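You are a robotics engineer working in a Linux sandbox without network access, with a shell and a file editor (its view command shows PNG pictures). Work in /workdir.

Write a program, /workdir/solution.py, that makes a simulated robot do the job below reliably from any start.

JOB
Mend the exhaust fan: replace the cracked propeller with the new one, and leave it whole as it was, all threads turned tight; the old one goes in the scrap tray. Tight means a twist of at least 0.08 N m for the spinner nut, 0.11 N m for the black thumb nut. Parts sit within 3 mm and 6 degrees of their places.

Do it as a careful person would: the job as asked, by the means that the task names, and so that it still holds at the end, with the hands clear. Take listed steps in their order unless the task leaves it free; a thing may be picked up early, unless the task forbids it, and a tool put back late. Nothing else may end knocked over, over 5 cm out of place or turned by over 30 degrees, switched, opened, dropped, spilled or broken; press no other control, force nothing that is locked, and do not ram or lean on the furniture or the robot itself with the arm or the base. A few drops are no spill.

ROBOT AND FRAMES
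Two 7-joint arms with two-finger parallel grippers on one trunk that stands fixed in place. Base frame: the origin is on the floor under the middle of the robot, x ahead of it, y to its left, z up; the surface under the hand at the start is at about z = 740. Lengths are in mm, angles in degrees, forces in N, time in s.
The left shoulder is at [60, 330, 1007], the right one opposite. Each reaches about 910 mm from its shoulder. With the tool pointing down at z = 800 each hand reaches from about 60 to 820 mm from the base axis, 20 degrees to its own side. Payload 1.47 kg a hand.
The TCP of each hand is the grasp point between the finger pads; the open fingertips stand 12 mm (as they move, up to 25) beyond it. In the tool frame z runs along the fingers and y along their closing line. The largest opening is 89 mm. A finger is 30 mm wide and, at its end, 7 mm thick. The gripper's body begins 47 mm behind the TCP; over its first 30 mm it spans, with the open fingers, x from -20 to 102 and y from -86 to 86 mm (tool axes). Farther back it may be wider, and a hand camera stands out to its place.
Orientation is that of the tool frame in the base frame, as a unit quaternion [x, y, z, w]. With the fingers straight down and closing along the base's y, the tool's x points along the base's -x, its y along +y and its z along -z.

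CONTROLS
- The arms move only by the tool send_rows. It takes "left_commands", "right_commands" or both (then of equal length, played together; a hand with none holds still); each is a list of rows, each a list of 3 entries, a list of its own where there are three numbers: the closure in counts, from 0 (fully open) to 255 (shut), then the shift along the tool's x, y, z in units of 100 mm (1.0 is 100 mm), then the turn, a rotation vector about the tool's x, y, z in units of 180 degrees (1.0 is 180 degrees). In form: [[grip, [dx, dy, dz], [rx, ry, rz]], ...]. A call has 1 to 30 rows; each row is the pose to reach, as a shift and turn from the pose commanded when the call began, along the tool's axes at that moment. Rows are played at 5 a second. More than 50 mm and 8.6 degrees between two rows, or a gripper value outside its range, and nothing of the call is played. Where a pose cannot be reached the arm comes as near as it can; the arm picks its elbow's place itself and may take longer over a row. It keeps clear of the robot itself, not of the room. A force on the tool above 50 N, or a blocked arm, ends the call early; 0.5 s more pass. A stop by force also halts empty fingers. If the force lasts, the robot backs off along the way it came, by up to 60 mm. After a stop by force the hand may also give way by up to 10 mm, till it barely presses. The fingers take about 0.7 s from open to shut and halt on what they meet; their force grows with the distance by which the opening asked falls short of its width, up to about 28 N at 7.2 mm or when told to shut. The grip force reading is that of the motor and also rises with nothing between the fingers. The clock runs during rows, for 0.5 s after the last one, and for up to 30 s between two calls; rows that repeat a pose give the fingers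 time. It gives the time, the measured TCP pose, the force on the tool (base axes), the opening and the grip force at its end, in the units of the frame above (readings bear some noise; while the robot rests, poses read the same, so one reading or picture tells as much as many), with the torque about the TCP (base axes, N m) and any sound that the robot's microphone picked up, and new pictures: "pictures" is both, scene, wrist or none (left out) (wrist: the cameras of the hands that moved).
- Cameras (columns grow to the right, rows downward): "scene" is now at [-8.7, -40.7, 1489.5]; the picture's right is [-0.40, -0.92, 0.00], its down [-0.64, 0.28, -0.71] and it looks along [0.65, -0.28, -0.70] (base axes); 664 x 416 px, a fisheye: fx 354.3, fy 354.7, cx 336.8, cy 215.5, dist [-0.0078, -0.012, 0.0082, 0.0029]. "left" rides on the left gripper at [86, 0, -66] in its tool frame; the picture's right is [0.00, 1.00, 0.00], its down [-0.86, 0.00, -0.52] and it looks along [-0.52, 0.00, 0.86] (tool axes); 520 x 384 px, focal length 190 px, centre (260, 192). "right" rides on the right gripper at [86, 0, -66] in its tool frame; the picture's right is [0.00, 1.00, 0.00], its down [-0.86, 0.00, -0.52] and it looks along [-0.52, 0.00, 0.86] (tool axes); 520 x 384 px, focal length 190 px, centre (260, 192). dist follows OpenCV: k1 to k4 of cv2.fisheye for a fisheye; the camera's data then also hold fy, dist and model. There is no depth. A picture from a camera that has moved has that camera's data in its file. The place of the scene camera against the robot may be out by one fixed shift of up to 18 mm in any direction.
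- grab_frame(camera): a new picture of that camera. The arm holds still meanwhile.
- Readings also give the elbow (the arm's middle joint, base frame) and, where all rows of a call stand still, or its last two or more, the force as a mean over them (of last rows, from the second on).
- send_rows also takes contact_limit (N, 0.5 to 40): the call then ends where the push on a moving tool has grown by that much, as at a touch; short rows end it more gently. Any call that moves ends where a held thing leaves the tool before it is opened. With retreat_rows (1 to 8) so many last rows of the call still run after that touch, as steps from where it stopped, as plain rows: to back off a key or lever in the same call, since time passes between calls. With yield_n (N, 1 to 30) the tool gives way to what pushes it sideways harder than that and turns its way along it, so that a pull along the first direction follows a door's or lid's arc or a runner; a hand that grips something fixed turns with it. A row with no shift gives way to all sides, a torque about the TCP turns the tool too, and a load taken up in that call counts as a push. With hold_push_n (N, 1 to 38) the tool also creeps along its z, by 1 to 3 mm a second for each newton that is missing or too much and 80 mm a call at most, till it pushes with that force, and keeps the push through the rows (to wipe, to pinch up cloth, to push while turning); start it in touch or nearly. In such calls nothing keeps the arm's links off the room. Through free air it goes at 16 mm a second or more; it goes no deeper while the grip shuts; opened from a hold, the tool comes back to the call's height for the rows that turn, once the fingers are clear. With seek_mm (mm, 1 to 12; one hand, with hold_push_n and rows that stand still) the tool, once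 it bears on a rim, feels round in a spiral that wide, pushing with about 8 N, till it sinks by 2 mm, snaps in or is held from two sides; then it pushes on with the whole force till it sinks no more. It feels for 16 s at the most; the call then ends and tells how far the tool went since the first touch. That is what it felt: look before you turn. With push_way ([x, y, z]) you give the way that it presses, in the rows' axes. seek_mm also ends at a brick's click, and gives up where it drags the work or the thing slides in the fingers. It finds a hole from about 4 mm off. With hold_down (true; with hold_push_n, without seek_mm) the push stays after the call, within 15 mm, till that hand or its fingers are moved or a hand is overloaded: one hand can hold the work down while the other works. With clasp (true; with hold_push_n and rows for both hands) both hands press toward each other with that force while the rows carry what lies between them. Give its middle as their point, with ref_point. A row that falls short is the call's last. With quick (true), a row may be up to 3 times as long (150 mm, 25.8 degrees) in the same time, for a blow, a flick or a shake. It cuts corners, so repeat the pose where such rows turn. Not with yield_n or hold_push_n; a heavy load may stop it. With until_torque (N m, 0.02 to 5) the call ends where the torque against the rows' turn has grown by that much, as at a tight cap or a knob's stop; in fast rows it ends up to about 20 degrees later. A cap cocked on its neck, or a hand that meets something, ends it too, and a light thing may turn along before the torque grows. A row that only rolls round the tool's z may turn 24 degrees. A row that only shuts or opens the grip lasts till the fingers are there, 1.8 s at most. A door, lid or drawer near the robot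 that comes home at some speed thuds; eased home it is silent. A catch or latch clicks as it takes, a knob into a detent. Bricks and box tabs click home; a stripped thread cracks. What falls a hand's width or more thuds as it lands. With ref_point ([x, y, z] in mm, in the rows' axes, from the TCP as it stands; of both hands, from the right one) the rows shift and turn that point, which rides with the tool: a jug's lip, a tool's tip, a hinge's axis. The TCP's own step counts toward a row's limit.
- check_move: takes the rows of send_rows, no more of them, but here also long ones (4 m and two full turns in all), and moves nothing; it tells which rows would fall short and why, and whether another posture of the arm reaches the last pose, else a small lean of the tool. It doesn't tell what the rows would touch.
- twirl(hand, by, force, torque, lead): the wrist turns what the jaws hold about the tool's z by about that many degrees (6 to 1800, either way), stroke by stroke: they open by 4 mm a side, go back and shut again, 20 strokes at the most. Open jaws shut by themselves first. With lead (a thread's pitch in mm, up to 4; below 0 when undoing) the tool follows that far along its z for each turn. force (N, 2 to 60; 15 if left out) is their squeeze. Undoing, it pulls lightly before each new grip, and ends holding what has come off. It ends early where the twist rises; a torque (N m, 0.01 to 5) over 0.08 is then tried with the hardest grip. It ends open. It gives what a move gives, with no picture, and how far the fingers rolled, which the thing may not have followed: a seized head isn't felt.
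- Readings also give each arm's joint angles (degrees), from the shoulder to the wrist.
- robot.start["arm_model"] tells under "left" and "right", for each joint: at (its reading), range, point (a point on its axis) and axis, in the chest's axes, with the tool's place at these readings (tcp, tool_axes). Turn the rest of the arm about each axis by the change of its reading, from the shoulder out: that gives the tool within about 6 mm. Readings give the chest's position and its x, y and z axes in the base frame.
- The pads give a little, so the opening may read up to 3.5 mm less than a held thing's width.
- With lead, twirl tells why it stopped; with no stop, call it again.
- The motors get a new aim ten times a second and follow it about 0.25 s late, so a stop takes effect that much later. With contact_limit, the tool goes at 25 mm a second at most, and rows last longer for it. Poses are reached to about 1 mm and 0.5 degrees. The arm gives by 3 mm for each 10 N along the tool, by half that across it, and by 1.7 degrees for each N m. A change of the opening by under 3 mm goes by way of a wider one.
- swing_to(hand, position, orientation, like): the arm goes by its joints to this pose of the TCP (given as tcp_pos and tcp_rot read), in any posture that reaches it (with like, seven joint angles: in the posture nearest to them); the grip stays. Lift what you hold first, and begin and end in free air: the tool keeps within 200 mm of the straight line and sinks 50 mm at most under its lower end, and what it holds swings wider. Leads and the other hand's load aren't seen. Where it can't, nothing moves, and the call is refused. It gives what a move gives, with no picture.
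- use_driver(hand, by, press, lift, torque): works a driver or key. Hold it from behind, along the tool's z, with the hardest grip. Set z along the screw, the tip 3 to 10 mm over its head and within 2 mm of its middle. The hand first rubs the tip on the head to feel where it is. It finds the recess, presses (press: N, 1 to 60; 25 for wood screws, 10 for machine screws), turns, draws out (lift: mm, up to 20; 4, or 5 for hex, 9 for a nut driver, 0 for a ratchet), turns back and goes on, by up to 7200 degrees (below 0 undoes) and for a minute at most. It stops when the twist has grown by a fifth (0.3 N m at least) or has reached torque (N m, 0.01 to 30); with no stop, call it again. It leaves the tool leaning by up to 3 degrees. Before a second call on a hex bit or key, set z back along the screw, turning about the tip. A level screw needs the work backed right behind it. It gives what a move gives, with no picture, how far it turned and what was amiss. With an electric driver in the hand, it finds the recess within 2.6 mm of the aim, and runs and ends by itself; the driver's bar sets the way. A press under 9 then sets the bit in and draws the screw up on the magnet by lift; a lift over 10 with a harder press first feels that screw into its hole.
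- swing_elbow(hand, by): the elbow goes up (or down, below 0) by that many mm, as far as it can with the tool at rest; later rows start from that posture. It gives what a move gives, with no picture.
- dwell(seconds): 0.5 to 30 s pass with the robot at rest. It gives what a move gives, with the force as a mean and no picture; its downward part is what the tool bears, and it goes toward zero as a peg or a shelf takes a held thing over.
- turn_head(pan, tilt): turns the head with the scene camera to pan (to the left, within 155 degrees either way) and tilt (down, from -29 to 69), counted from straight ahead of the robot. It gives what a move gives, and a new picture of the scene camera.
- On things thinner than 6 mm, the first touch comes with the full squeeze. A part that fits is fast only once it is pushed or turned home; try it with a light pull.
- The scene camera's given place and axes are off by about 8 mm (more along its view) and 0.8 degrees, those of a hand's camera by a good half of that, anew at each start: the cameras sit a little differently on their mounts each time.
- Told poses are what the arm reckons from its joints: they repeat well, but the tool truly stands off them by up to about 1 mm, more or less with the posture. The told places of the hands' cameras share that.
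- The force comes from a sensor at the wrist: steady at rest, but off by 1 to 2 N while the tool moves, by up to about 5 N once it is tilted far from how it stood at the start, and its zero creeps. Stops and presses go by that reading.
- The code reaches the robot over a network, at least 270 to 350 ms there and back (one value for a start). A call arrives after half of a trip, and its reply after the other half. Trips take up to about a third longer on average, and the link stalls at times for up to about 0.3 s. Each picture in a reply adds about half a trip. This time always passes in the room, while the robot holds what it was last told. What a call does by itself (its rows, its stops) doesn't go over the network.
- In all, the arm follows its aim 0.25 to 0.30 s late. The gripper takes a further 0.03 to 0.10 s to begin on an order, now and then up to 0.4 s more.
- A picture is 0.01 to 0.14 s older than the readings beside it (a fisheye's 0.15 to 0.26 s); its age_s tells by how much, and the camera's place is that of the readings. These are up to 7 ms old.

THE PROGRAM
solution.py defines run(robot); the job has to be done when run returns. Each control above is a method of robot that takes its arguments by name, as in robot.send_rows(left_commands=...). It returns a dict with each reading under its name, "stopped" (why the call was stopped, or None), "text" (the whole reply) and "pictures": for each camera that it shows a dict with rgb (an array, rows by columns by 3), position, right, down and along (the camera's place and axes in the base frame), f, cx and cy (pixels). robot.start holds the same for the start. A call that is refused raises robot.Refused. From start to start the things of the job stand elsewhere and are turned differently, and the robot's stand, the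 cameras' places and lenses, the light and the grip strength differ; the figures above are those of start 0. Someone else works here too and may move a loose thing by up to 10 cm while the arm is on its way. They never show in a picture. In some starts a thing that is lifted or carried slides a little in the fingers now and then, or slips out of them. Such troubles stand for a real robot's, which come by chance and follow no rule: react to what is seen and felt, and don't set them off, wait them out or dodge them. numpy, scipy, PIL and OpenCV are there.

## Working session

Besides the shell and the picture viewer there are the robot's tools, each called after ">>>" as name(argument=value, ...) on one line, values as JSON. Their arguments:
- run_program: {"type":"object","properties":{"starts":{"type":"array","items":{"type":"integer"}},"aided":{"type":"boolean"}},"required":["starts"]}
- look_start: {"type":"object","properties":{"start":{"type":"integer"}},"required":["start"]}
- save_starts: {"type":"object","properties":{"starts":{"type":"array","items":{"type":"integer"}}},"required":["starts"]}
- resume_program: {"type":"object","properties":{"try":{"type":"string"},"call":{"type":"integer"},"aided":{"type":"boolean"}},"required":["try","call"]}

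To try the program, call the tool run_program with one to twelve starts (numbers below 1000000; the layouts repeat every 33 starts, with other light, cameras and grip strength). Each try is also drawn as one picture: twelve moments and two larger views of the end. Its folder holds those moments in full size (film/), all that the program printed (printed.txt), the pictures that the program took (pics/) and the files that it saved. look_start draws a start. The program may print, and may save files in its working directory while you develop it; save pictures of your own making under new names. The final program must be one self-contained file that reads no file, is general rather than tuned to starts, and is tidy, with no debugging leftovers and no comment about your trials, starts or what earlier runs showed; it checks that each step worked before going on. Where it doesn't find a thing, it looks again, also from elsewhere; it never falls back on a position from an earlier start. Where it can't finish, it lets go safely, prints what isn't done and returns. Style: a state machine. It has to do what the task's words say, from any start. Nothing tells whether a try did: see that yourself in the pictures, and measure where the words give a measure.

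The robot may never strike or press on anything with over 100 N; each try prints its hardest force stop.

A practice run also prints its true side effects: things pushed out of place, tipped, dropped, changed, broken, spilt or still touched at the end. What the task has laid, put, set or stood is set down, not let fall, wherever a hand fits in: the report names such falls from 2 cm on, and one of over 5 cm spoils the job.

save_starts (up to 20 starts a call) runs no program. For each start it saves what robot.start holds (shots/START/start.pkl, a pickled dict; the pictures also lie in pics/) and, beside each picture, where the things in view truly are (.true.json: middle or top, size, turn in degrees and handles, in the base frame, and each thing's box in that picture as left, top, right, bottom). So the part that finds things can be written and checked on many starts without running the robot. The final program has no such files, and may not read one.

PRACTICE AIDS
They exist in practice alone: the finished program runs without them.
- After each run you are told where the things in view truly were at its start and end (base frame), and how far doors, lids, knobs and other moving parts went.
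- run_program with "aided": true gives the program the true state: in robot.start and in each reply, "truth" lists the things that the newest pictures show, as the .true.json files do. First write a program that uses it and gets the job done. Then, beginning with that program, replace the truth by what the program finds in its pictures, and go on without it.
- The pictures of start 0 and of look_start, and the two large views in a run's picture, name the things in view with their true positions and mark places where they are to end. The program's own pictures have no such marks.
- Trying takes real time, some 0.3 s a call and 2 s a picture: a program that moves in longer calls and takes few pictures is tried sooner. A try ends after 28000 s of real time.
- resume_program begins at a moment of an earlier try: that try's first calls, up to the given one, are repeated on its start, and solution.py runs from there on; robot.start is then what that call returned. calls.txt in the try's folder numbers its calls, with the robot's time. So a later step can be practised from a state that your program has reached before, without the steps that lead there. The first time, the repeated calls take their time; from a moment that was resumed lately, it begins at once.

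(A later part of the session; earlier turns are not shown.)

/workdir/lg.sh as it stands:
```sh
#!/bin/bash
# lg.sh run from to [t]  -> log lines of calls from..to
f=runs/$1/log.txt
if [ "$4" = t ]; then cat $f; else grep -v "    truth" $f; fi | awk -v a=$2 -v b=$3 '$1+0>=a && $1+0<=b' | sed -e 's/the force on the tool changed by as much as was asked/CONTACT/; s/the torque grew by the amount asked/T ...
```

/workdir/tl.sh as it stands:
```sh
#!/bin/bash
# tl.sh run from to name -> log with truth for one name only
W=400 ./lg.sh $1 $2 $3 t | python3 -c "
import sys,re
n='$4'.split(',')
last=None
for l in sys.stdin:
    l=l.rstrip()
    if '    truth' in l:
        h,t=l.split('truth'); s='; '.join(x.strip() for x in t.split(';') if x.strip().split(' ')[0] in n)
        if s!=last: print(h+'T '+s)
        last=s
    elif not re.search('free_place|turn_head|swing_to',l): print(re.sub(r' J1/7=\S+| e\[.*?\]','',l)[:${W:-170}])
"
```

>>> run_program(starts=[0,3,11,14,24,23,21,25,27,28,31,32], aided=true)

```text
start 0: the program ran to its end; ended at 1022 s after 330 calls; force stops 0; side effects: none; picture: runs/019_start0/film.png
truly, at the start (base frame, mm): new propeller middle [419.0, -167.0, 753.0], turned -67.0 degrees; small wire guard middle [600.0, 140.0, 817.0], turned -90.0 degrees; spinner nut middle [600.0, 140.0, 801.0], turned -90.0 degrees; black thumb nut middle [514.0, 226.0, 810.0], turned -90.0 degrees; black thumb nut middle [686.0, 54.0, 810.0], turned -90.0 degrees; cracked propeller middle [600.0, 140.0, 780.0], turned -90.0 degrees; scrap top [703.0, -138.0, 744.0], turned -84.0 degrees; exhaust fan middle [600.0, 140.0, 776.0], turned -90.0 degrees
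truly, at the end (base frame, mm): new propeller middle [599.0, 141.0, 780.0], turned -89.0 degrees; small wire guard middle [599.0, 140.0, 817.0], turned -90.0 degrees; black thumb nut middle [512.0, 227.0, 810.0], turned 75.0 degrees; black thumb nut middle [685.0, 55.0, 810.0], turned -123.0 degrees; cracked propeller middle [704.0, -137.0, 757.0], turned -115.0 degrees; scrap top [703.0, -138.0, 744.0], turned -84.0 degrees; red cross screwdriver middle [450.0, -484.0, 811.0], turned -90.0 degrees; tool block middle [450.0, -485.0, 763.0], turned -90.0 degrees; pinion spindle middle [450.0, -580.0, 779.0], turned -90.0 degrees; worm gear middle [540.0, -540.0, 745.0], turned -92.0 degrees; parts block middle [450.0, -615.0, 750.0], turned -90.0 degrees; large spur gear middle [450.0, -640.0, 774.0], turned -90.0 degrees; worm shaft middle [640.0, -541.0, 759.0], turned -90.0 degrees; shaft rest middle [640.0, -540.0, 750.0], turned -90.0 degrees; exhaust fan middle [599.0, 141.0, 776.0], turned -90.0 degrees; lid screw middle [450.0, -730.0, 761.0], turned -90.0 degrees
Setback, trying to tighten the spinner nut: the spinner nut has left the fingers
Setback, trying to put the guard back: the guard has left the fingers
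The fan is mended.
calls 330 clock 1022.2

start 3: the program ran to its end; ended at 1039 s after 332 calls; force stops 0; side effects: none; picture: runs/019_start3/film.png
truly, at the start (base frame, mm): new propeller middle [486.0, -160.0, 753.0], turned -79.0 degrees; small wire guard middle [600.0, 90.0, 817.0], turned -90.0 degrees; spinner nut middle [600.0, 90.0, 801.0], turned -90.0 degrees; black thumb nut middle [514.0, 176.0, 810.0], turned -90.0 degrees; black thumb nut middle [686.0, 4.0, 810.0], turned -90.0 degrees; cracked propeller middle [600.0, 90.0, 780.0], turned -90.0 degrees; scrap top [716.0, -206.0, 744.0], turned -94.0 degrees; exhaust fan middle [600.0, 90.0, 776.0], turned -90.0 degrees
truly, at the end (base frame, mm): new propeller middle [599.0, 93.0, 780.0], turned -89.0 degrees; small wire guard middle [599.0, 92.0, 817.0], turned -90.0 degrees; black thumb nut middle [513.0, 179.0, 810.0], turned 95.0 degrees; black thumb nut middle [685.0, 7.0, 810.0], turned -18.0 degrees; cracked propeller middle [716.0, -206.0, 757.0], turned -122.0 degrees; scrap top [716.0, -206.0, 744.0], turned -94.0 degrees; red cross screwdriver middle [450.0, -534.0, 811.0], turned -90.0 degrees; tool block middle [450.0, -535.0, 763.0], turned -90.0 degrees; pinion spindle middle [450.0, -630.0, 779.0], turned -90.0 degrees; worm gear middle [540.0, -590.0, 745.0], turned -92.0 degrees; parts block middle [450.0, -665.0, 750.0], turned -90.0 degrees; large spur gear middle [450.0, -690.0, 774.0], turned -90.0 degrees; worm shaft middle [640.0, -590.0, 759.0], turned -90.0 degrees; yellow t-shirt middle [686.0, 501.0, 742.0], its own corners (two of the hem, then the upper outer ends) [[443.0, 651.0, 742.0], [467.0, 318.0, 742.0], [818.0, 257.0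, 743.0], [783.0, 761.0, 743.0]], the middle of its top edge [888.0, 515.0, 742.0], 100% lying open; shaft rest middle [640.0, -590.0, 750.0], turned -90.0 degrees; exhaust fan middle [599.0, 93.0, 776.0], turned -90.0 degrees
Setback, trying to put the guard back: the guard has left the fingers
The fan is mended.
calls 332 clock 1038.5

start 11: the program ran to its end; ended at 1048 s after 329 calls; force stops 0; side effects: none; picture: runs/019_start11/film.png
truly, at the start (base frame, mm): new propeller middle [517.0, -196.0, 753.0], turned 8.0 degrees; small wire guard middle [650.0, 90.0, 817.0], turned -90.0 degrees; spinner nut middle [650.0, 90.0, 801.0], turned -90.0 degrees; black thumb nut middle [564.0, 176.0, 810.0], turned -90.0 degrees; black thumb nut middle [736.0, 4.0, 810.0], turned -90.0 degrees; cracked propeller middle [650.0, 90.0, 780.0], turned -90.0 degrees; scrap top [766.0, -181.0, 744.0], turned -86.0 degrees; exhaust fan middle [650.0, 90.0, 776.0], turned -90.0 degrees; scrap tray middle [766.0, -181.0, 752.0], turned -86.0 degrees
truly, at the end (base frame, mm): new propeller middle [645.0, 92.0, 780.0], turned -2.0 degrees; small wire guard middle [646.0, 93.0, 817.0], turned -91.0 degrees; black thumb nut middle [560.0, 180.0, 810.0], turned 165.0 degrees; black thumb nut middle [730.0, 5.0, 810.0], turned -105.0 degrees; cracked propeller middle [766.0, -181.0, 757.0], turned -114.0 degrees; scrap top [766.0, -181.0, 744.0], turned -86.0 degrees; red cross screwdriver middle [500.0, -534.0, 811.0], turned -90.0 degrees; tool block middle [500.0, -535.0, 763.0], turned -90.0 degrees; worm gear middle [590.0, -590.0, 745.0], turned -92.0 degrees; parts block middle [500.0, -665.0, 750.0], turned -90.0 degrees; large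 spur gear middle [500.0, -690.0, 774.0], turned -90.0 degrees; worm shaft middle [690.0, -591.0, 759.0], turned -90.0 degrees; shaft rest middle [690.0, -590.0, 750.0], turned -90.0 degrees; yellow t-shirt middle [736.0, 500.0, 742.0], its own corners (two of the hem, then the upper outer ends) [[493.0, 650.0, 742.0], [517.0, 318.0, 742.0], [868.0, 257.0, 743.0], [833.0, 760.0, 743.0]], the middle of its top edge [939.0, 515.0, 742.0], 100% lying open
Setback, trying to undo the thumb nuts: the thumb nut has left the fingers
Setback, trying to fit the new propeller: the new propeller has left the fingers
Setback, trying to put things in order after a setback: the right hand did not get there: stopped in row 1 (right hand): the held thing left the tool; the commanded pose is now the measured one
The fan is mended.
calls 329 clock 1048.0

start 14: the program ran to its end; ended at 1075 s after 356 calls; force stops 0; side effects: none; picture: runs/019_start14/film.png
truly, at the start (base frame, mm): new propeller middle [463.0, -154.0, 753.0], turned 84.0 degrees; small wire guard middle [650.0, 90.0, 817.0], turned -90.0 degrees; spinner nut middle [650.0, 90.0, 801.0], turned -90.0 degrees; black thumb nut middle [564.0, 176.0, 810.0], turned -90.0 degrees; black thumb nut middle [736.0, 4.0, 810.0], turned -90.0 degrees; cracked propeller middle [650.0, 90.0, 780.0], turned -90.0 degrees; scrap top [762.0, -180.0, 744.0], turned -84.0 degrees; exhaust fan middle [650.0, 90.0, 776.0], turned -90.0 degrees; red cross screwdriver middle [500.0, -533.0, 811.0], turned -90.0 degrees
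truly, at the end (base frame, mm): new propeller middle [647.0, 90.0, 780.0], turned 90.0 degrees; small wire guard middle [647.0, 90.0, 817.0], turned -90.0 degrees; black thumb nut middle [560.0, 176.0, 810.0], turned 68.0 degrees; black thumb nut middle [733.0, 4.0, 810.0], turned -15.0 degrees; cracked propeller middle [762.0, -179.0, 757.0], turned -113.0 degrees; scrap top [762.0, -180.0, 744.0], turned -84.0 degrees; red cross screwdriver middle [500.0, -533.0, 811.0], turned -90.0 degrees; tool block middle [500.0, -535.0, 763.0], turned -90.0 degrees; pinion spindle middle [500.0, -630.0, 779.0], turned -90.0 degrees; worm gear middle [590.0, -590.0, 745.0], turned -92.0 degrees; parts block middle [500.0, -665.0, 750.0], turned -90.0 degrees; large spur gear middle [500.0, -690.0, 774.0], turned -90.0 degrees; worm shaft middle [690.0, -590.0, 759.0], turned -90.0 degrees; shaft rest middle [690.0, -590.0, 750.0], turned -90.0 degrees; yellow t-shirt middle [736.0, 501.0, 742.0], its own corners (two of the hem, then the upper outer ends) [[493.0, 651.0, 742.0], [517.0, 318.0, 742.0], [868.0, 257.0, 743.0], [833.0, 761.0, 743.0]], the middle of its top edge [938.0, 515.0, 742.0], 100% lying open
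The fan is mended.
calls 356 clock 1074.4

start 24: the program ran to its end; ended at 1105 s after 347 calls; force stops 0; side effects: none; picture: runs/019_start24/film.png
truly, at the start (base frame, mm): new propeller middle [558.0, -150.0, 753.0], turned -89.0 degrees; small wire guard middle [650.0, 90.0, 817.0], turned -90.0 degrees; spinner nut middle [650.0, 90.0, 801.0], turned -90.0 degrees; black thumb nut middle [564.0, 176.0, 810.0], turned -90.0 degrees; black thumb nut middle [736.0, 4.0, 810.0], turned -90.0 degrees; cracked propeller middle [650.0, 90.0, 780.0], turned -90.0 degrees; scrap top [760.0, -188.0, 744.0], turned -92.0 degrees; exhaust fan middle [650.0, 90.0, 776.0], turned -90.0 degrees; red cross screwdriver middle [500.0, -533.0, 811.0], turned -90.0 degrees; scrap tray middle [760.0, -188.0, 752.0], turned -92.0 degrees
truly, at the end (base frame, mm): new propeller middle [645.0, 91.0, 780.0], turned -91.0 degrees; small wire guard middle [647.0, 91.0, 817.0], turned -90.0 degrees; black thumb nut middle [560.0, 177.0, 810.0], turned 165.0 degrees; black thumb nut middle [732.0, 5.0, 810.0], turned -107.0 degrees; cracked propeller middle [761.0, -188.0, 757.0], turned -115.0 degrees; scrap top [760.0, -188.0, 744.0], turned -92.0 degrees; red cross screwdriver middle [500.0, -533.0, 811.0], turned -90.0 degrees; tool block middle [500.0, -535.0, 763.0], turned -90.0 degrees; pinion spindle middle [500.0, -630.0, 779.0], turned -90.0 degrees; worm gear middle [590.0, -590.0, 745.0], turned -92.0 degrees; parts block middle [500.0, -665.0, 750.0], turned -90.0 degrees; large spur gear middle [500.0, -690.0, 774.0], turned -90.0 degrees; worm shaft middle [690.0, -590.0, 759.0], turned -90.0 degrees; shaft rest middle [690.0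, -590.0, 750.0], turned -90.0 degrees; yellow t-shirt middle [736.0, 501.0, 742.0], its own corners (two of the hem, then the upper outer ends) [[493.0, 651.0, 742.0], [517.0, 318.0, 742.0], [868.0, 257.0, 743.0], [833.0, 761.0, 743.0]], the middle of its top edge [938.0, 515.0, 742.0], 100% lying open
Setback, trying to undo the thumb nuts: the thumb nut has left the fingers
Setback, trying to tighten the thumb nuts: the thumb nut has left the fingers
Setback, trying to put things in order after a setback: the left hand did not get there: stopped in row 1 (left hand): the held thing left the tool; the commanded pose is now the measured one
The fan is mended.
calls 347 clock 1104.7

start 23: the program ran to its end; ended at 943 s after 296 calls; force stops 0; side effects: none; picture: runs/019_start23/film.png
truly, at the start (base frame, mm): new propeller middle [441.0, -227.0, 753.0], turned -91.0 degrees; small wire guard middle [650.0, -60.0, 817.0], turned -90.0 degrees; spinner nut middle [650.0, -60.0, 801.0], turned -90.0 degrees; black thumb nut middle [564.0, 26.0, 810.0], turned -90.0 degrees; black thumb nut middle [736.0, -146.0, 810.0], turned -90.0 degrees; cracked propeller middle [650.0, -60.0, 780.0], turned -90.0 degrees; scrap top [766.0, -342.0, 744.0], turned -80.0 degrees; exhaust fan middle [650.0, -60.0, 776.0], turned -90.0 degrees
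truly, at the end (base frame, mm): new propeller middle [649.0, -61.0, 780.0], turned -89.0 degrees; small wire guard middle [649.0, -61.0, 817.0], turned -90.0 degrees; spinner nut middle [649.0, -62.0, 801.0], turned 126.0 degrees; black thumb nut middle [563.0, 25.0, 810.0], turned 92.0 degrees; cracked propeller middle [766.0, -342.0, 757.0], turned -116.0 degrees; scrap top [766.0, -342.0, 744.0], turned -80.0 degrees; red cross screwdriver middle [500.0, -683.0, 811.0], turned -90.0 degrees; tool block middle [500.0, -685.0, 763.0], turned -90.0 degrees; yellow t-shirt middle [736.0, 351.0, 742.0], its own corners (two of the hem, then the upper outer ends) [[493.0, 501.0, 742.0], [517.0, 168.0, 742.0], [868.0, 107.0, 743.0], [833.0, 611.0, 743.0]], the middle of its top edge [938.0, 365.0, 742.0], 100% lying open
The fan is mended.
calls 296 clock 942.8

start 21: the program ran to its end; ended at 1094 s after 338 calls; force stops 0; side effects: none; picture: runs/019_start21/film.png
truly, at the start (base frame, mm): new propeller middle [427.0, -123.0, 753.0], turned -111.0 degrees; small wire guard middle [650.0, 90.0, 817.0], turned -90.0 degrees; spinner nut middle [650.0, 90.0, 801.0], turned -90.0 degrees; black thumb nut middle [564.0, 176.0, 810.0], turned -90.0 degrees; black thumb nut middle [736.0, 4.0, 810.0], turned -90.0 degrees; cracked propeller middle [650.0, 90.0, 780.0], turned -90.0 degrees; scrap top [696.0, -216.0, 744.0], turned -98.0 degrees; exhaust fan middle [650.0, 90.0, 776.0], turned -90.0 degrees; scrap tray middle [696.0, -216.0, 752.0], turned -98.0 degrees; red cross screwdriver middle [500.0, -533.0, 811.0], turned -90.0 degrees
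truly, at the end (base frame, mm): new propeller middle [646.0, 93.0, 780.0], turned -91.0 degrees; small wire guard middle [646.0, 93.0, 817.0], turned -91.0 degrees; black thumb nut middle [561.0, 180.0, 810.0], turned 115.0 degrees; black thumb nut middle [731.0, 6.0, 810.0], turned -21.0 degrees; cracked propeller middle [697.0, -215.0, 757.0], turned -117.0 degrees; scrap top [696.0, -216.0, 744.0], turned -98.0 degrees; red cross screwdriver middle [500.0, -533.0, 811.0], turned -90.0 degrees; tool block middle [500.0, -535.0, 763.0], turned -90.0 degrees; worm gear middle [590.0, -590.0, 745.0], turned -92.0 degrees; parts block middle [500.0, -665.0, 750.0], turned -90.0 degrees; large spur gear middle [500.0, -690.0, 774.0], turned -90.0 degrees; worm shaft middle [690.0, -590.0, 759.0], turned -90.0 degrees; shaft rest middle [690.0, -590.0, 750.0], turned -90.0 degrees; yellow t-shirt middle [736.0, 501.0, 742.0], its own corners (two of the hem, then the upper outer ends) [[493.0, 651.0, 742.0], [517.0, 318.0, 742.0], [868.0, 257.0, 743.0], [833.0, 761.0, 743.0]], the middle of its top edge [938.0, 515.0, 742.0], 100% lying open; scrap tray middle [696.0, -216.0, 752.0], turned -98.0 degrees
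Setback, trying to lift the guard off: the guard has left the fingers
The fan is mended.
calls 338 clock 1093.8

start 25: the program ran to its end; ended at 1019 s after 328 calls; force stops 0; side effects: none; picture: runs/019_start25/film.png
truly, at the start (base frame, mm): new propeller middle [405.0, -119.0, 753.0], turned 178.0 degrees; small wire guard middle [600.0, 90.0, 817.0], turned -90.0 degrees; spinner nut middle [600.0, 90.0, 801.0], turned -90.0 degrees; black thumb nut middle [514.0, 176.0, 810.0], turned -90.0 degrees; black thumb nut middle [686.0, 4.0, 810.0], turned -90.0 degrees; cracked propeller middle [600.0, 90.0, 780.0], turned -90.0 degrees; scrap top [729.0, -135.0, 744.0], turned -91.0 degrees; exhaust fan middle [600.0, 90.0, 776.0], turned -90.0 degrees; scrap tray middle [729.0, -135.0, 752.0], turned -91.0 degrees; red cross screwdriver middle [450.0, -534.0, 811.0], turned -90.0 degrees; yellow t-shirt middle [686.0, 501.0, 742.0], its own corners (two of the hem, then the upper outer ends) [[443.0, 651.0, 742.0], [467.0, 318.0, 742.0], [818.0, 257.0, 743.0], [783.0, 761.0, 743.0]], the middle of its top edge [888.0, 515.0, 742.0], 100% lying open
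truly, at the end (base frame, mm): new propeller middle [597.0, 93.0, 780.0], turned -179.0 degrees; small wire guard middle [596.0, 93.0, 817.0], turned -91.0 degrees; black thumb nut middle [512.0, 180.0, 810.0], turned 99.0 degrees; black thumb nut middle [681.0, 5.0, 810.0], turned -24.0 degrees; cracked propeller middle [729.0, -134.0, 757.0], turned -112.0 degrees; scrap top [729.0, -135.0, 744.0], turned -91.0 degrees; red cross screwdriver middle [450.0, -534.0, 811.0], turned -90.0 degrees; tool block middle [450.0, -535.0, 763.0], turned -90.0 degrees; pinion spindle middle [450.0, -630.0, 779.0], turned -90.0 degrees; worm gear middle [540.0, -590.0, 745.0], turned -92.0 degrees; parts block middle [450.0, -665.0, 750.0], turned -90.0 degrees; large spur gear middle [450.0, -690.0, 774.0], turned -90.0 degrees; worm shaft middle [640.0, -590.0, 759.0], turned -90.0 degrees; yellow t-shirt middle [686.0, 501.0, 742.0], its own corners (two of the hem, then the upper outer ends) [[443.0, 651.0, 742.0], [467.0, 318.0, 742.0], [818.0, 257.0, 743.0], [783.0, 761.0, 743.0]], the middle of its top edge [888.0, 515.0, 742.0], 100% lying open; shaft rest middle [640.0, -590.0, 750.0], turned -90.0 degrees; exhaust fan middle [596.0, 93.0, 776.0], turned -91.0 degrees
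The fan is mended.
calls 328 clock 1018.8

start 27: the program ran to its end; ended at 982 s after 310 calls; force stops 0; side effects: none; picture: runs/019_start27/film.png
truly, at the start (base frame, mm): new propeller middle [425.0, -117.0, 753.0], turned -170.0 degrees; small wire guard middle [650.0, 90.0, 817.0], turned -90.0 degrees; spinner nut middle [650.0, 90.0, 801.0], turned -90.0 degrees; black thumb nut middle [564.0, 176.0, 810.0], turned -90.0 degrees; black thumb nut middle [736.0, 4.0, 810.0], turned -90.0 degrees; cracked propeller middle [650.0, 90.0, 780.0], turned -90.0 degrees; scrap top [731.0, -143.0, 744.0], turned -94.0 degrees; exhaust fan middle [650.0, 90.0, 776.0], turned -90.0 degrees
truly, at the end (base frame, mm): new propeller middle [646.0, 92.0, 780.0], turned 179.0 degrees; small wire guard middle [646.0, 92.0, 817.0], turned -91.0 degrees; black thumb nut middle [561.0, 178.0, 810.0], turned 92.0 degrees; black thumb nut middle [731.0, 4.0, 810.0], turned -125.0 degrees; cracked propeller middle [732.0, -142.0, 757.0], turned -110.0 degrees; scrap top [731.0, -143.0, 744.0], turned -94.0 degrees; red cross screwdriver middle [500.0, -533.0, 811.0], turned -90.0 degrees; tool block middle [500.0, -535.0, 763.0], turned -90.0 degrees; worm gear middle [590.0, -590.0, 745.0], turned -92.0 degrees; parts block middle [500.0, -665.0, 750.0], turned -90.0 degrees; large spur gear middle [500.0, -690.0, 774.0], turned -90.0 degrees; worm shaft middle [690.0, -590.0, 759.0], turned -90.0 degrees; shaft rest middle [690.0, -590.0, 750.0], turned -90.0 degrees; yellow t-shirt middle [736.0, 501.0, 742.0], its own corners (two of the hem, then the upper outer ends) [[493.0, 651.0, 742.0], [517.0, 318.0, 742.0], [868.0, 257.0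, 743.0], [833.0, 761.0, 743.0]], the middle of its top edge [938.0, 515.0, 742.0], 100% lying open
The fan is mended.
calls 310 clock 982.1

start 28: the program ran to its end; ended at 912 s after 294 calls; force stops 0; side effects: none; picture: runs/019_start28/film.png
truly, at the start (base frame, mm): new propeller middle [507.0, -305.0, 753.0], turned 113.0 degrees; small wire guard middle [600.0, -10.0, 817.0], turned -90.0 degrees; spinner nut middle [600.0, -10.0, 801.0], turned -90.0 degrees; black thumb nut middle [514.0, 76.0, 810.0], turned -90.0 degrees; black thumb nut middle [686.0, -96.0, 810.0], turned -90.0 degrees; cracked propeller middle [600.0, -10.0, 780.0], turned -90.0 degrees; scrap top [729.0, -255.0, 744.0], turned -89.0 degrees; red cross screwdriver middle [450.0, -634.0, 811.0], turned -90.0 degrees; exhaust fan middle [600.0, -10.0, 776.0], turned -90.0 degrees; scrap tray middle [729.0, -255.0, 752.0], turned -89.0 degrees; tool block middle [450.0, -635.0, 763.0], turned -90.0 degrees
truly, at the end (base frame, mm): new propeller middle [601.0, -11.0, 780.0], turned 95.0 degrees; small wire guard middle [601.0, -10.0, 817.0], turned -90.0 degrees; black thumb nut middle [515.0, 76.0, 810.0], turned 93.0 degrees; cracked propeller middle [728.0, -255.0, 757.0], turned -114.0 degrees; scrap top [729.0, -255.0, 744.0], turned -89.0 degrees; red cross screwdriver middle [450.0, -634.0, 811.0], turned -90.0 degrees; tool block middle [450.0, -635.0, 763.0], turned -90.0 degrees; yellow t-shirt middle [686.0, 401.0, 742.0], its own corners (two of the hem, then the upper outer ends) [[443.0, 551.0, 742.0], [467.0, 218.0, 742.0], [818.0, 157.0, 743.0], [783.0, 661.0, 743.0]], the middle of its top edge [888.0, 415.0, 742.0], 100%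 lying open; worm gear middle [540.0, -690.0, 745.0], turned -92.0 degrees; parts block middle [450.0, -765.0, 750.0], turned -90.0 degrees
The fan is mended.
calls 294 clock 911.7

start 31: the program ran to its end; ended at 1085 s after 351 calls; force stops 0; side effects: none; picture: runs/019_start31/film.png
truly, at the start (base frame, mm): new propeller middle [493.0, -266.0, 753.0], turned -160.0 degrees; small wire guard middle [650.0, -10.0, 817.0], turned -90.0 degrees; spinner nut middle [650.0, -10.0, 801.0], turned -90.0 degrees; black thumb nut middle [564.0, 76.0, 810.0], turned -90.0 degrees; black thumb nut middle [736.0, -96.0, 810.0], turned -90.0 degrees; cracked propeller middle [650.0, -10.0, 780.0], turned -90.0 degrees; scrap top [772.0, -250.0, 744.0], turned -90.0 degrees; exhaust fan middle [650.0, -10.0, 776.0], turned -90.0 degrees
truly, at the end (base frame, mm): new propeller middle [647.0, -13.0, 780.0], turned -178.0 degrees; small wire guard middle [647.0, -13.0, 817.0], turned -90.0 degrees; spinner nut middle [647.0, -13.0, 801.0], turned 146.0 degrees; black thumb nut middle [562.0, 74.0, 810.0], turned 96.0 degrees; black thumb nut middle [732.0, -100.0, 810.0], turned -120.0 degrees; cracked propeller middle [773.0, -249.0, 757.0], turned -112.0 degrees; scrap top [772.0, -250.0, 744.0], turned -90.0 degrees; red cross screwdriver middle [500.0, -633.0, 811.0], turned -90.0 degrees; tool block middle [500.0, -635.0, 763.0], turned -90.0 degrees; yellow t-shirt middle [736.0, 401.0, 742.0], its own corners (two of the hem, then the upper outer ends) [[493.0, 551.0, 742.0], [517.0, 218.0, 742.0], [868.0, 157.0, 743.0], [833.0, 661.0, 743.0]], the middle of its top edge [938.0, 415.0, 742.0], 100% lying open
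Setback, trying to lift the guard off: the guard has left the fingers
Setback, trying to put the guard back: the guard has shifted in the fingers
The fan is mended.
calls 351 clock 1085.3

start 32: the program ran to its end; ended at 1068 s after 347 calls; force stops 0; side effects: none; picture: runs/019_start32/film.png
truly, at the start (base frame, mm): new propeller middle [509.0, -155.0, 753.0], turned -27.0 degrees; small wire guard middle [650.0, 90.0, 817.0], turned -90.0 degrees; spinner nut middle [650.0, 90.0, 801.0], turned -90.0 degrees; black thumb nut middle [564.0, 176.0, 810.0], turned -90.0 degrees; black thumb nut middle [736.0, 4.0, 810.0], turned -90.0 degrees; cracked propeller middle [650.0, 90.0, 780.0], turned -90.0 degrees; scrap top [759.0, -153.0, 744.0], turned -91.0 degrees; exhaust fan middle [650.0, 90.0, 776.0], turned -90.0 degrees; yellow t-shirt middle [736.0, 501.0, 742.0], its own corners (two of the hem, then the upper outer ends) [[493.0, 651.0, 742.0], [517.0, 318.0, 742.0], [868.0, 257.0, 743.0], [833.0, 761.0, 743.0]], the middle of its top edge [938.0, 515.0, 742.0], 100% lying open; red cross screwdriver middle [500.0, -533.0, 811.0], turned -90.0 degrees; scrap tray middle [759.0, -153.0, 752.0], turned -91.0 degrees
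truly, at the end (base frame, mm): new propeller middle [648.0, 89.0, 780.0], turned 0.0 degrees; small wire guard middle [648.0, 89.0, 817.0], turned -90.0 degrees; black thumb nut middle [562.0, 176.0, 810.0], turned 91.0 degrees; black thumb nut middle [733.0, 3.0, 810.0], turned -121.0 degrees; cracked propeller middle [759.0, -152.0, 757.0], turned -112.0 degrees; scrap top [759.0, -153.0, 744.0], turned -91.0 degrees; red cross screwdriver middle [500.0, -533.0, 811.0], turned -90.0 degrees; tool block middle [500.0, -535.0, 763.0], turned -90.0 degrees; worm gear middle [590.0, -590.0, 745.0], turned -92.0 degrees; parts block middle [500.0, -665.0, 750.0], turned -90.0 degrees; large spur gear middle [500.0, -690.0, 774.0], turned -90.0 degrees; worm shaft middle [690.0, -590.0, 759.0], turned -90.0 degrees; shaft rest middle [690.0, -590.0, 750.0], turned -90.0 degrees; yellow t-shirt middle [736.0, 501.0, 742.0], its own corners (two of the hem, then the upper outer ends) [[493.0, 651.0, 742.0], [517.0, 318.0, 742.0], [868.0, 257.0, 743.0], [833.0, 761.0, 743.0]], the middle of its top edge [938.0, 515.0, 742.0], 100% lying open
Setback, trying to tighten the spinner nut: the spinner nut has left the fingers
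The fan is mended.
calls 347 clock 1067.9
```

```bash
cd /workdir && rm -rf src_v3 && cp -r src src_v3 && for s in 0 3 11 24 21 31 32; do echo "== $s"; grep -n "TROUBLE\|FETCH\|RETRIEVE\|BEST_GRIP\|CLEAR_DUCT" runs/019_start$s/log.txt | cut -c1-170; done
```

```text
== 0
263: 147  475.6 TROUBLE offer Trouble('the spinner nut has left the fingers')
266: 148  477.4 RETRIEVE spinner nut
275: 150  482.6 FETCH spinner nut
276: 150  482.6 BEST_GRIP spinner nut
381: 210  669.5 TROUBLE offer Trouble('the guard has left the fingers')
384: 211  671.5 RETRIEVE guard
394: 213  677.7 FETCH guard
395: 213  677.7 BEST_GRIP guard
== 3
340: 205  666.8 TROUBLE offer Trouble('the guard has left the fingers')
343: 206  668.8 RETRIEVE guard
== 11
62:  33  117.2 TROUBLE set_down Trouble('the thumb nut has left the fingers')
65:  34  119.1 RETRIEVE thumb nut0
265: 155  520.2 TROUBLE pick Trouble('the new propeller has left the fingers')
268: 156  521.3 TROUBLE recover Trouble('the right hand did not get there: stopped in row 1 (right hand): the held thing left the tool; the commanded pose is now the meas
271: 157  522.8 RETRIEVE new propeller
== 24
62:  33  117.4 TROUBLE set_down Trouble('the thumb nut has left the fingers')
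65:  34  119.3 RETRIEVE thumb nut0
74:  36  125.0 FETCH thumb nut0
75:  36  125.0 BEST_GRIP thumb nut0
466: 276  884.4 TROUBLE pick Trouble('the thumb nut has left the fingers')
469: 277  885.5 TROUBLE recover Trouble('the left hand did not get there: stopped in row 1 (left hand): the held thing left the tool; the commanded pose is now the measur
472: 278  887.0 RETRIEVE thumb nut1
== 21
144:  95  329.1 TROUBLE set_down Trouble('the guard has left the fingers')
147:  96  331.3 RETRIEVE guard
188: 104  360.5 FETCH guard
189: 104  360.5 BEST_GRIP guard
== 31
151:  98  328.9 TROUBLE set_down Trouble('the guard has left the fingers')
154:  99  330.5 RETRIEVE guard
164: 101  335.4 FETCH guard
165: 101  335.4 BEST_GRIP guard
396: 222  706.1 TROUBLE offer Trouble('the guard has shifted in the fingers')
== 32
283: 167  538.7 TROUBLE offer Trouble('the spinner nut has left the fingers')
286: 168  540.6 RETRIEVE spinner nut
```

```bash
cd /workdir && W=200 ./tl.sh 019_start0 144 166 spin; echo; W=200 ./tl.sh 019_start21 92 114 guard,fan
```

```text
 144  468.4   feel l n12 <[254.3 -69.1 743.1] 115.9 0> F[-0.2 -0.2 0.1] Tz0.010 w33.6
 145  470.1   set_grip l n3 <[254.2 -69.0 743.1] 115.9 0> F[-0.3 -0.1 0.1] Tz0.010 w22.5
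 146  471.8   move l n4 <[253.9 -69.0 768.1] 115.9 0> F[-0.5 -0.2 0.0] Tz0.020 w22.5
 146  471.8 OFFER left f 119.00
 147  475.6     T spin 407 27 748 y5.0
 147  475.6   look l n21 <[497.3 80.1 848.5] 147.4 0> F[0.0 1.3 -0.4] Tz0.020 w0.0 ['row 15: the held thing left the tool']
 147  475.6 TROUBLE offer Trouble('the spinner nut has left the fingers')
 147  475.6 RECOVER
 148  477.4   set_grip l n3 <[495.5 78.0 848.2] 147.1 0> F[-0.5 -0.3 0.2] Tz0.010 w30.9
 148  477.4 RETRIEVE spinner nut
 148  477.4 SEARCH left spinner nut
 148  477.4 MEASURE left spinner nut [437.8 43.5 740.0] ()
 149  479.7   look l n7 <[437.4 113.6 851.5] 142.9 0> F[-0.2 -0.1 0.1] Tz0.010 w30.9
 150  482.6   look l n9 <[366.4 31.8 824.7] 142.6 0> F[-0.4 0.0 0.0] Tz0.020 w30.9
 150  482.6     find_part(spinner nut, [437.8 43.5 740.0], 40, ()) -> ([407.26 26.69 740.00] 0.00)
 150  482.6    -> True
 150  482.6 FETCH spinner nut
 150  482.6 BEST_GRIP spinner nut
 151  482.6 check_move every row is in reach
 151  482.6    -> (left,<[407.3 26.7 742.0] 138.9 0>,[0.0 0.0 1.0],0.00)
 152  486.2   move l n5 <[406.3 26.6 852.6] 138.6 0> F[-0.5 -0.2 0.0] Tz0.010 w32.8
 153  492.9   feel l n29 <[406.5 25.7 741.9] 138.6 0> F[-0.4 -0.1 0.0] Tz0.020 w32.8
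 154  494.6   set_grip l n3 <[406.6 25.7 742.2] 138.6 0> F[-0.3 -0.1 0.4] Tz0.020 w22.1
 155  500.7   feel l n26 <[406.5 25.5 851.9] 138.6 0> F[-0.5 -0.3 -0.1] Tz0.020 w22.1
 156  502.2   move l n3 <[406.3 25.7 853.8] 138.6 0> F[-0.3 0.0 -0.2] Tz0.020 w22.1
 157  503.5     T spin 406 26 859 y4.0
 157  503.5 SET_DOWN left [363.8 461.2 740.0] Place.LOST
 158  509.0   move l n21 <[364.4 461.0 778.6] 203.0 0> F[-0.3 0.1 0.2] Tz0.020 w22.1
 159  513.5   feel l n23 <[364.6 460.3 742.3] 203.0 0> F[-0.4 -0.2 -0.1] Tz0.020 w22.1 ["row 18: CONTACT
 160  515.2   set_grip l n3 <[365.0 460.4 742.4] 203.0 0> F[-0.3 -0.1 0.0] Tz0.020 w33.6
 161  517.0     T spin 364 460 748 y68.0
 161  517.0   look l n5 <[364.6 460.1 787.2] 203.1 0> F[-0.4 -0.1 -0.1] Tz0.010 w33.6
 161  517.0     fit_part[set_down](spinner nut, [363.8 461.2 740.0]) -> [0.50 -1.50]
 162  519.5   move l n7 <[370.5 437.0 935.2] 198.9 0> F[-0.5 -0.2 0.1] Tz0.010 w33.6
 163  520.7 SEARCH left spinner nut
 163  520.7 MEASURE left spinner nut [363.8 461.2 733.3] ()
 164  524.4   look l n14 <[298.9 486.7 817.8] 203.5 0> F[-0.3 -0.1 0.0] Tz0.010 w33.6
 165  527.1   look l n8 <[339.0 394.8 817.5] 203.5 0> F[-0.4 0.0 0.0] Tz0.020 w33.6
 165  527.1     find_part(spinner nut, [363.8 461.2 733.3], 40, ()) -> ([363.81 459.88 740.00] 0.00)
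 165  527.1    -> True
 166  530.2   move l n7 <[355.5 397.4 935.2] 198.8 0> F[-0.4 0.1 -0.1] Tz0.010 w33.6

  92  322.3   set_grip l n3 <[649.1 92.1 823.2] 224.7 0> F[-0.3 0.1 2.8] Tz-0.020 w34.0
  93  324.5   feel l n6 <[648.0 92.6 841.6] 224.7 0> F[0.4 -0.1 -0.6] Tz0.000 w34.0
  94  325.9     T guard 648 91 835 y-90.0; fan 649 91 776 y-90.0
  94  325.9 SET_DOWN left [383.5 162.2 740.0] Place.TABLE
  95  329.1   move l n16 <[476.3 137.7 866.4] 224.6 0> F[-0.1 -0.1 0.6] Tz0.010 w0.0 ['row 11: the held thing left the tool']
  95  329.1 TROUBLE set_down Trouble('the guard has left the fingers')
  95  329.1 RECOVER
  96  331.3   set_grip l n3 <[477.7 137.2 866.2] 224.6 0> F[0.2 -0.2 0.1] Tz0.010 w30.9
  96  331.3 RETRIEVE guard
  96  331.3 SEARCH left guard
  96  331.3 MEASURE left guard [543.6 119.9 740.0] ()
  97  333.2     T guard 494 135 796 y-83.0 TILT24; fan 649 91 776 y-90.0
  97  333.2   look l n5 <[471.1 140.3 879.6] 224.6 0> F[0.3 -0.3 0.0] Tz-0.000 w30.9
  98  336.4   look l n10 <[562.6 46.2 880.0] 224.5 0> F[0.2 -0.3 0.1] Tz0.000 w30.9
  98  336.4     find_part(guard, [543.6 119.9 740.0], 40, ()) -> None
  98  336.4     fit_tabs([500.4 135.9 782.8]) -> None
  98  336.4     fit_tabs([500.4 135.9 782.8]) -> None
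  98  336.4     find_part(guard, [543.6 119.9 740.0], 150, ()) -> ([500.37 135.89 782.80] None ax[-0.41 0.00 0.91])
  99  339.6   look l n8 <[568.8 144.6 862.1] 224.6 0> F[0.2 -0.3 0.0] Tz0.000 w30.9
  99  339.6     find_part(guard, [543.6 119.9 740.0], 40, ()) -> None
  99  339.6     find_part(guard, [543.6 119.9 740.0], 40, ()) -> None
  99  339.6     find_part(guard, [543.6 119.9 740.0], 150, ()) -> None
  99  339.6     find_part(guard, [543.6 119.9 740.0], 150, ()) -> None
 100  345.0   look l n16 <[524.6 140.3 886.8] 134.6 0> F[0.4 -0.3 0.0] Tz0.000 w30.9
 100  345.0     find_part(guard, [543.6 119.9 740.0], 40, ()) -> None
 100  345.0     fit_tabs([498.5 136.5 780.4]) -> None
 100  345.0     fit_tabs([498.5 136.5 780.4]) -> None
 100  345.0     find_part(guard, [543.6 119.9 740.0], 40, ()) -> ([498.49 136.52 780.45] None ax[-0.41 0.00 0.91])
 100  345.0 MEASURE left guard [498.5 136.5 780.4] ()
 101  349.7   look l n16 <[424.4 157.1 920.1] 224.3 0> F[0.4 -0.3 0.0] Tz0.000 w30.9
 102  352.8   look l n10 <[516.9 63.3 919.7] 224.3 0> F[0.3 -0.1 0.2] Tz0.000 w30.9
 102  352.8     fit_tabs([500.4 135.6 783.0]) -> None
 102  352.8     fit_tabs([500.4 135.6 783.0]) -> None
 102  352.8     find_part(guard, [498.5 136.5 780.4], 40, ()) -> ([500.38 135.60 783.04] None ax[-0.41 0.00 0.91])
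 103  355.9   look l n8 <[522.7 162.1 901.6] 224.7 0> F[0.1 -0.2 0.2] Tz0.000 w30.9
 103  355.9     fit_tabs([500.0 135.9 784.4]) -> None
 103  355.9     fit_tabs([500.0 135.9 784.4]) -> None
 103  355.9     find_part(guard, [498.5 136.5 780.4], 40, ()) -> ([500.00 135.93 784.45] None ax[-0.41 0.00 0.91])
 104  360.5   look l n16 <[479.0 156.9 927.5] 134.5 0> F[0.2 -0.4 0.1] Tz0.010 w30.9
 104  360.5     fit_tabs([500.4 135.4 784.0]) -> ([506.36 128.08 784.00] 135.61)
 104  360.5     find_part(guard, [498.5 136.5 780.4], 40, ()) -> ([500.44 135.45 784.00] 135.61 ax[-0.41 0.00 0.91])
 104  360.5    -> True
 104  360.5 FETCH guard
 104  360.5 BEST_GRIP guard
 105  360.5 check_move every row is in reach
 105  360.5    -> (left,<[486.6 136.8 801.3] 165.0 22>,[0.0 0.0 1.0],-1.27)
 106  364.2   move l n8 <[486.6 135.9 852.2] 165.0 22> F[0.2 -0.2 0.3] Tz0.041 w44.7
 107  368.5   feel l n16 <[486.5 136.3 801.8] 165.0 22> F[0.2 -0.2 0.3] Tz0.041 w44.7
 108  370.3   set_grip l n3 <[486.6 136.5 802.0] 165.1 22> F[0.1 0.0 0.3] Tz0.030 w34.0
 109  373.9   feel l n13 <[486.9 136.3 852.4] 165.0 22> F[0.2 -0.4 -0.7] Tz0.031 w34.0
 110  375.9   move l n5 <[486.8 136.7 872.2] 165.2 -1> F[0.1 0.0 -0.5] Tz0.000 w34.0
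 111  377.3     T guard 486 137 864 y-84.0 TILT6; fan 649 91 776 y-90.0
 111  377.3 SET_DOWN left [373.5 122.2 740.0] Place.LOST
 112  380.5   move l n10 <[373.4 121.1 797.6] 165.1 -1> F[0.2 -0.1 -0.7] Tz0.010 w34.0
 113  383.5   feel l n23 <[374.1 121.2 772.2] 165.2 -1> F[0.2 0.1 0.5] Tz0.010 w34.0 ["row 10: CONTACT
 114  385.3   set_grip l n3 <[374.0 121.2 772.2] 165.1 -1> F[0.2 -0.3 0.0] Tz-0.000 w44.7
```

```bash
cd /workdir && W=200 ./tl.sh 019_start11 152 160 new; echo;  W=200 ./tl.sh 019_start24 273 281 nut; echo; W=200 ./tl.sh 019_start31 215 240 guard,fan
```

```text
 152  513.7   move r n3 <[516.6 -195.6 787.9] 224.3 12> F[0.1 -0.1 0.3] Tz0.020 w42.9
 153  516.8   feel r n11 <[517.2 -195.5 760.1] 224.3 12> F[0.0 -0.2 0.2] Tz0.020 w42.9
 154  518.5   set_grip r n3 <[517.4 -195.6 760.3] 224.3 12> F[0.1 -0.2 0.3] Tz0.020 w31.7
 155  520.2   move r n4 <[516.6 -195.7 785.4] 224.3 12> F[0.2 -0.4 0.2] Tz0.031 w0.0
 155  520.2 TROUBLE pick Trouble('the new propeller has left the fingers')
 155  520.2 RECOVER
 156  521.3   set_grip r n3 <[516.5 -195.7 785.1] 224.3 12> F[0.2 -0.1 0.4] Tz0.020 w0.0 ['row 1: the held thing left the tool']
 156  521.3 TROUBLE recover Trouble('the right hand did not get there: row 1: the held thing left the tool')
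 156  521.3 RECOVER
 157  522.8   set_grip r n3 <[516.6 -195.6 785.2] 224.3 12> F[0.2 -0.2 0.5] Tz0.021 w30.7
 157  522.8 RETRIEVE new propeller
 157  522.8 SEARCH right new propeller
 157  522.8 MEASURE right new propeller [516.8 -196.0 740.0] ()
 158  525.3     T new 517 -197 753 y0.0
 158  525.3   look r n8 <[459.0 -152.6 854.3] 196.3 0> F[0.1 0.3 0.1] Tz0.020 w30.7
 159  528.2   look r n9 <[491.6 -265.0 853.2] 196.4 0> F[0.2 0.1 0.2] Tz0.010 w30.7
 159  528.2     blade_yaw(new propeller, [516.7 -196.7 740.0]) -> 5.70
 159  528.2     find_part(new propeller, [516.8 -196.0 740.0], 40, ()) -> ([516.75 -196.74 740.00] 5.70)
 159  528.2    -> True
 160  530.7   move r n7 <[446.4 -319.4 935.1] 185.0 0> F[0.0 0.4 0.0] Tz0.000 w30.7

 273  878.0   move l n3 <[423.9 -41.0 773.9] 134.3 22> F[-0.8 -0.2 1.4] Tz0.053 w31.4
 274  881.1   feel l n11 <[423.7 -40.7 744.7] 134.3 22> F[-0.6 -0.3 1.0] Tz0.053 w31.4
 275  882.7   set_grip l n3 <[423.7 -40.6 744.8] 134.3 22> F[-0.4 -0.4 1.0] Tz0.042 w20.5
 276  884.4   move l n4 <[423.2 -40.8 769.6] 134.3 22> F[-0.8 -0.2 1.2] Tz0.053 w0.0
 276  884.4 TROUBLE pick Trouble('the thumb nut has left the fingers')
 276  884.4 RECOVER
 277  885.5   set_grip l n3 <[423.3 -40.8 769.5] 134.3 22> F[-1.0 -0.2 1.0] Tz0.064 w0.0 ['row 1: the held thing left the tool']
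 277  885.5 TROUBLE recover Trouble('the left hand did not get there: row 1: the held thing left the tool')
 277  885.5 RECOVER
 278  887.0   set_grip l n3 <[423.3 -40.8 769.5] 134.3 22> F[-0.6 -0.3 1.0] Tz0.053 w30.7
 278  887.0 RETRIEVE thumb nut1
 279  890.0   move l n11 <[405.0 135.5 934.9] 157.4 13> F[-0.5 -0.3 1.1] Tz0.031 w30.7
 280  891.7 SEARCH right thumb nut1
 280  891.7 MEASURE right thumb nut1 [423.3 -41.1 740.0] ([563.1 175.4 804.0])
 281  896.4     T nut 560 175 810 y165.0; nut 423 -41 746 y-151.0
 281  896.4   look r n19 <[353.8 -33.1 823.4] 218.3 0> F[0.0 -0.8 0.0] Tz-0.010 w42.2

 215  687.5     T guard 390 -21 755 y-90.0; fan 649 -12 776 y-90.0
 215  687.5   look r n17 <[316.2 -3.6 879.5] 225.0 0> F[0.2 -0.9 -0.1] Tz-0.010 w33.6
 216  690.5   look r n10 <[410.0 -97.0 878.7] 225.1 0> F[0.3 -0.8 -0.5] Tz-0.010 w33.6
 216  690.5     fit_tabs([390.2 -22.5 740.0]) -> ([390.45 -22.41 740.00] 134.98)
 216  690.5     find_part(guard, [390.0 -22.7 740.0], 40, ()) -> ([390.19 -22.50 740.00] 134.98)
 216  690.5    -> True
 217  693.8   look r n10 <[389.6 -22.5 792.2] 225.1 0> F[0.5 -0.6 -0.2] Tz-0.010 w44.8
 217  693.8     fit_part[pick](guard, [390.2 -22.5 740.0]) -> [-0.50 0.50]
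 217  693.8 GRASP right guard [389.9 -22.3 740.0] <[390.2 -22.5 761.0] 225.0 0>
 218  695.5   move r n3 <[390.9 -22.9 792.3] 225.1 0> F[0.3 -0.6 -0.1] Tz-0.010 w44.8
 219  698.5   feel r n11 <[390.6 -22.1 761.4] 225.1 0> F[0.2 -0.8 0.1] Tz-0.010 w44.8
 220  700.2   set_grip r n3 <[390.4 -22.2 761.3] 225.1 0> F[0.6 -0.5 0.0] Tz0.000 w34.0
 221  701.8   move r n4 <[389.8 -22.5 786.6] 225.1 0> F[0.5 -0.8 -0.8] Tz-0.010 w34.0
 221  701.8 OFFER right f
 222  706.1     T guard 649 -12 847 y-90.0; fan 649 -12 776 y-90.0
 222  706.1   look r n17 <[649.3 -13.1 855.9] 225.1 0> F[0.3 -1.0 -0.6] Tz0.000 w34.0
 222  706.1     find_fan(([648.9 -12.6 802.0] 135.02)) -> ([649.02 -12.75 802.00] 134.92)
 222  706.1     fit_part[check_hold](guard, [649.3 -13.1 834.9]) -> [2.50 3.00]
 222  706.1 TROUBLE offer Trouble('the guard has shifted in the fingers')
 222  706.1 RECOVER
 223  707.7   move r n3 <[649.1 -12.7 865.4] 225.1 0> F[0.6 -0.7 -0.6] Tz0.000 w34.0
 224  709.1     T guard 649 -11 857 y-90.0; fan 649 -12 776 y-90.0
 224  709.1 SET_DOWN right [384.0 -87.8 740.0] Place.TABLE
 225  713.5   move r n17 <[383.6 -87.2 791.2] 225.0 0> F[0.2 -0.8 -0.6] Tz-0.000 w34.0
 226  716.6   feel r n23 <[383.9 -87.2 764.4] 225.0 0> F[0.5 -1.0 0.3] Tz0.010 w34.0 ["row 11: CONTACT
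 227  718.3   set_grip r n3 <[383.9 -87.2 764.5] 225.0 0> F[0.3 -0.8 0.1] Tz-0.010 w44.8
 228  720.2     T guard 384 -87 755 y-91.0; fan 649 -12 776 y-90.0
 228  720.2   look r n5 <[384.3 -87.6 808.9] 225.0 0> F[0.6 -0.8 0.0] Tz-0.010 w44.8
 228  720.2     fit_part[set_down](guard, [384.0 -87.8 740.0]) -> [0.00 0.00]
 229  723.0   move r n9 <[382.8 -212.4 935.7] 201.9 0> F[0.7 -0.4 -0.3] Tz-0.010 w44.8
 230  724.8 GUARD_ON
 230  724.8 PICK right guard 0.00 f
 230  724.8 SEARCH right guard
 230  724.8 MEASURE right guard [384.0 -87.8 740.0] ()
 231  729.3   look r n18 <[309.8 -68.1 879.6] 225.0 0> F[0.5 -0.8 -0.2] Tz-0.020 w44.8
 232  732.3   look r n10 <[404.6 -162.1 879.8] 225.0 0> F[0.5 -0.7 0.4] Tz-0.010 w44.8
 232  732.3     fit_tabs([384.5 -87.8 740.0]) -> ([384.06 -87.53 740.00] 134.34)
 232  732.3     find_part(guard, [384.0 -87.8 740.0], 40, ()) -> ([384.53 -87.76 740.00] 134.34)
 232  732.3    -> True
 233  735.4   look r n10 <[384.4 -87.4 791.6] 224.5 0> F[0.4 -0.7 -0.1] Tz-0.000 w44.8
 233  735.4     fit_part[pick](guard, [384.5 -87.8 740.0]) -> [-0.50 0.50]
 233  735.4 GRASP right guard [384.3 -87.5 740.0] <[384.5 -87.8 761.0] 224.3 0>
 234  737.1   move r n3 <[384.4 -87.6 791.6] 224.5 0> F[0.3 -0.6 -0.1] Tz-0.000 w44.8
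 235  740.1   feel r n11 <[384.7 -87.2 761.3] 224.2 0> F[0.5 -0.5 -0.3] Tz0.000 w44.8
 236  741.8   set_grip r n3 <[384.7 -87.1 761.5] 224.0 0> F[0.1 -1.0 0.9] Tz0.060 w34.0
 237  743.5   move r n4 <[384.4 -87.8 785.6] 224.2 0> F[0.6 -0.6 -1.1] Tz-0.010 w34.0
 237  743.5 OFFER right f
 238  747.9     T guard 648 -12 851 y-90.0; fan 649 -12 776 y-90.0
 238  747.9   look r n18 <[649.0 -12.5 856.4] 224.8 0> F[1.0 -0.7 -0.9] Tz-0.010 w34.0
 238  747.9     find_fan(([649.0 -12.8 802.0] 134.92)) -> ([648.86 -12.71 802.00] 134.89)
 238  747.9     fit_part[check_hold](guard, [649.0 -12.5 835.4]) -> [0.00 0.00]
 238  747.9     fit_tabs([649.0 -12.5 835.4]) -> ([648.25 -13.13 835.40] 135.10)
 239  749.7   move r n4 <[649.2 -13.5 842.1] 224.7 0> F[0.4 -0.5 -0.8] Tz-0.010 w34.0
 240  753.0   feel r n12 <[649.4 -12.7 826.6] 224.7 0> F[0.6 -0.6 -0.8] Tz-0.020 w34.0
```

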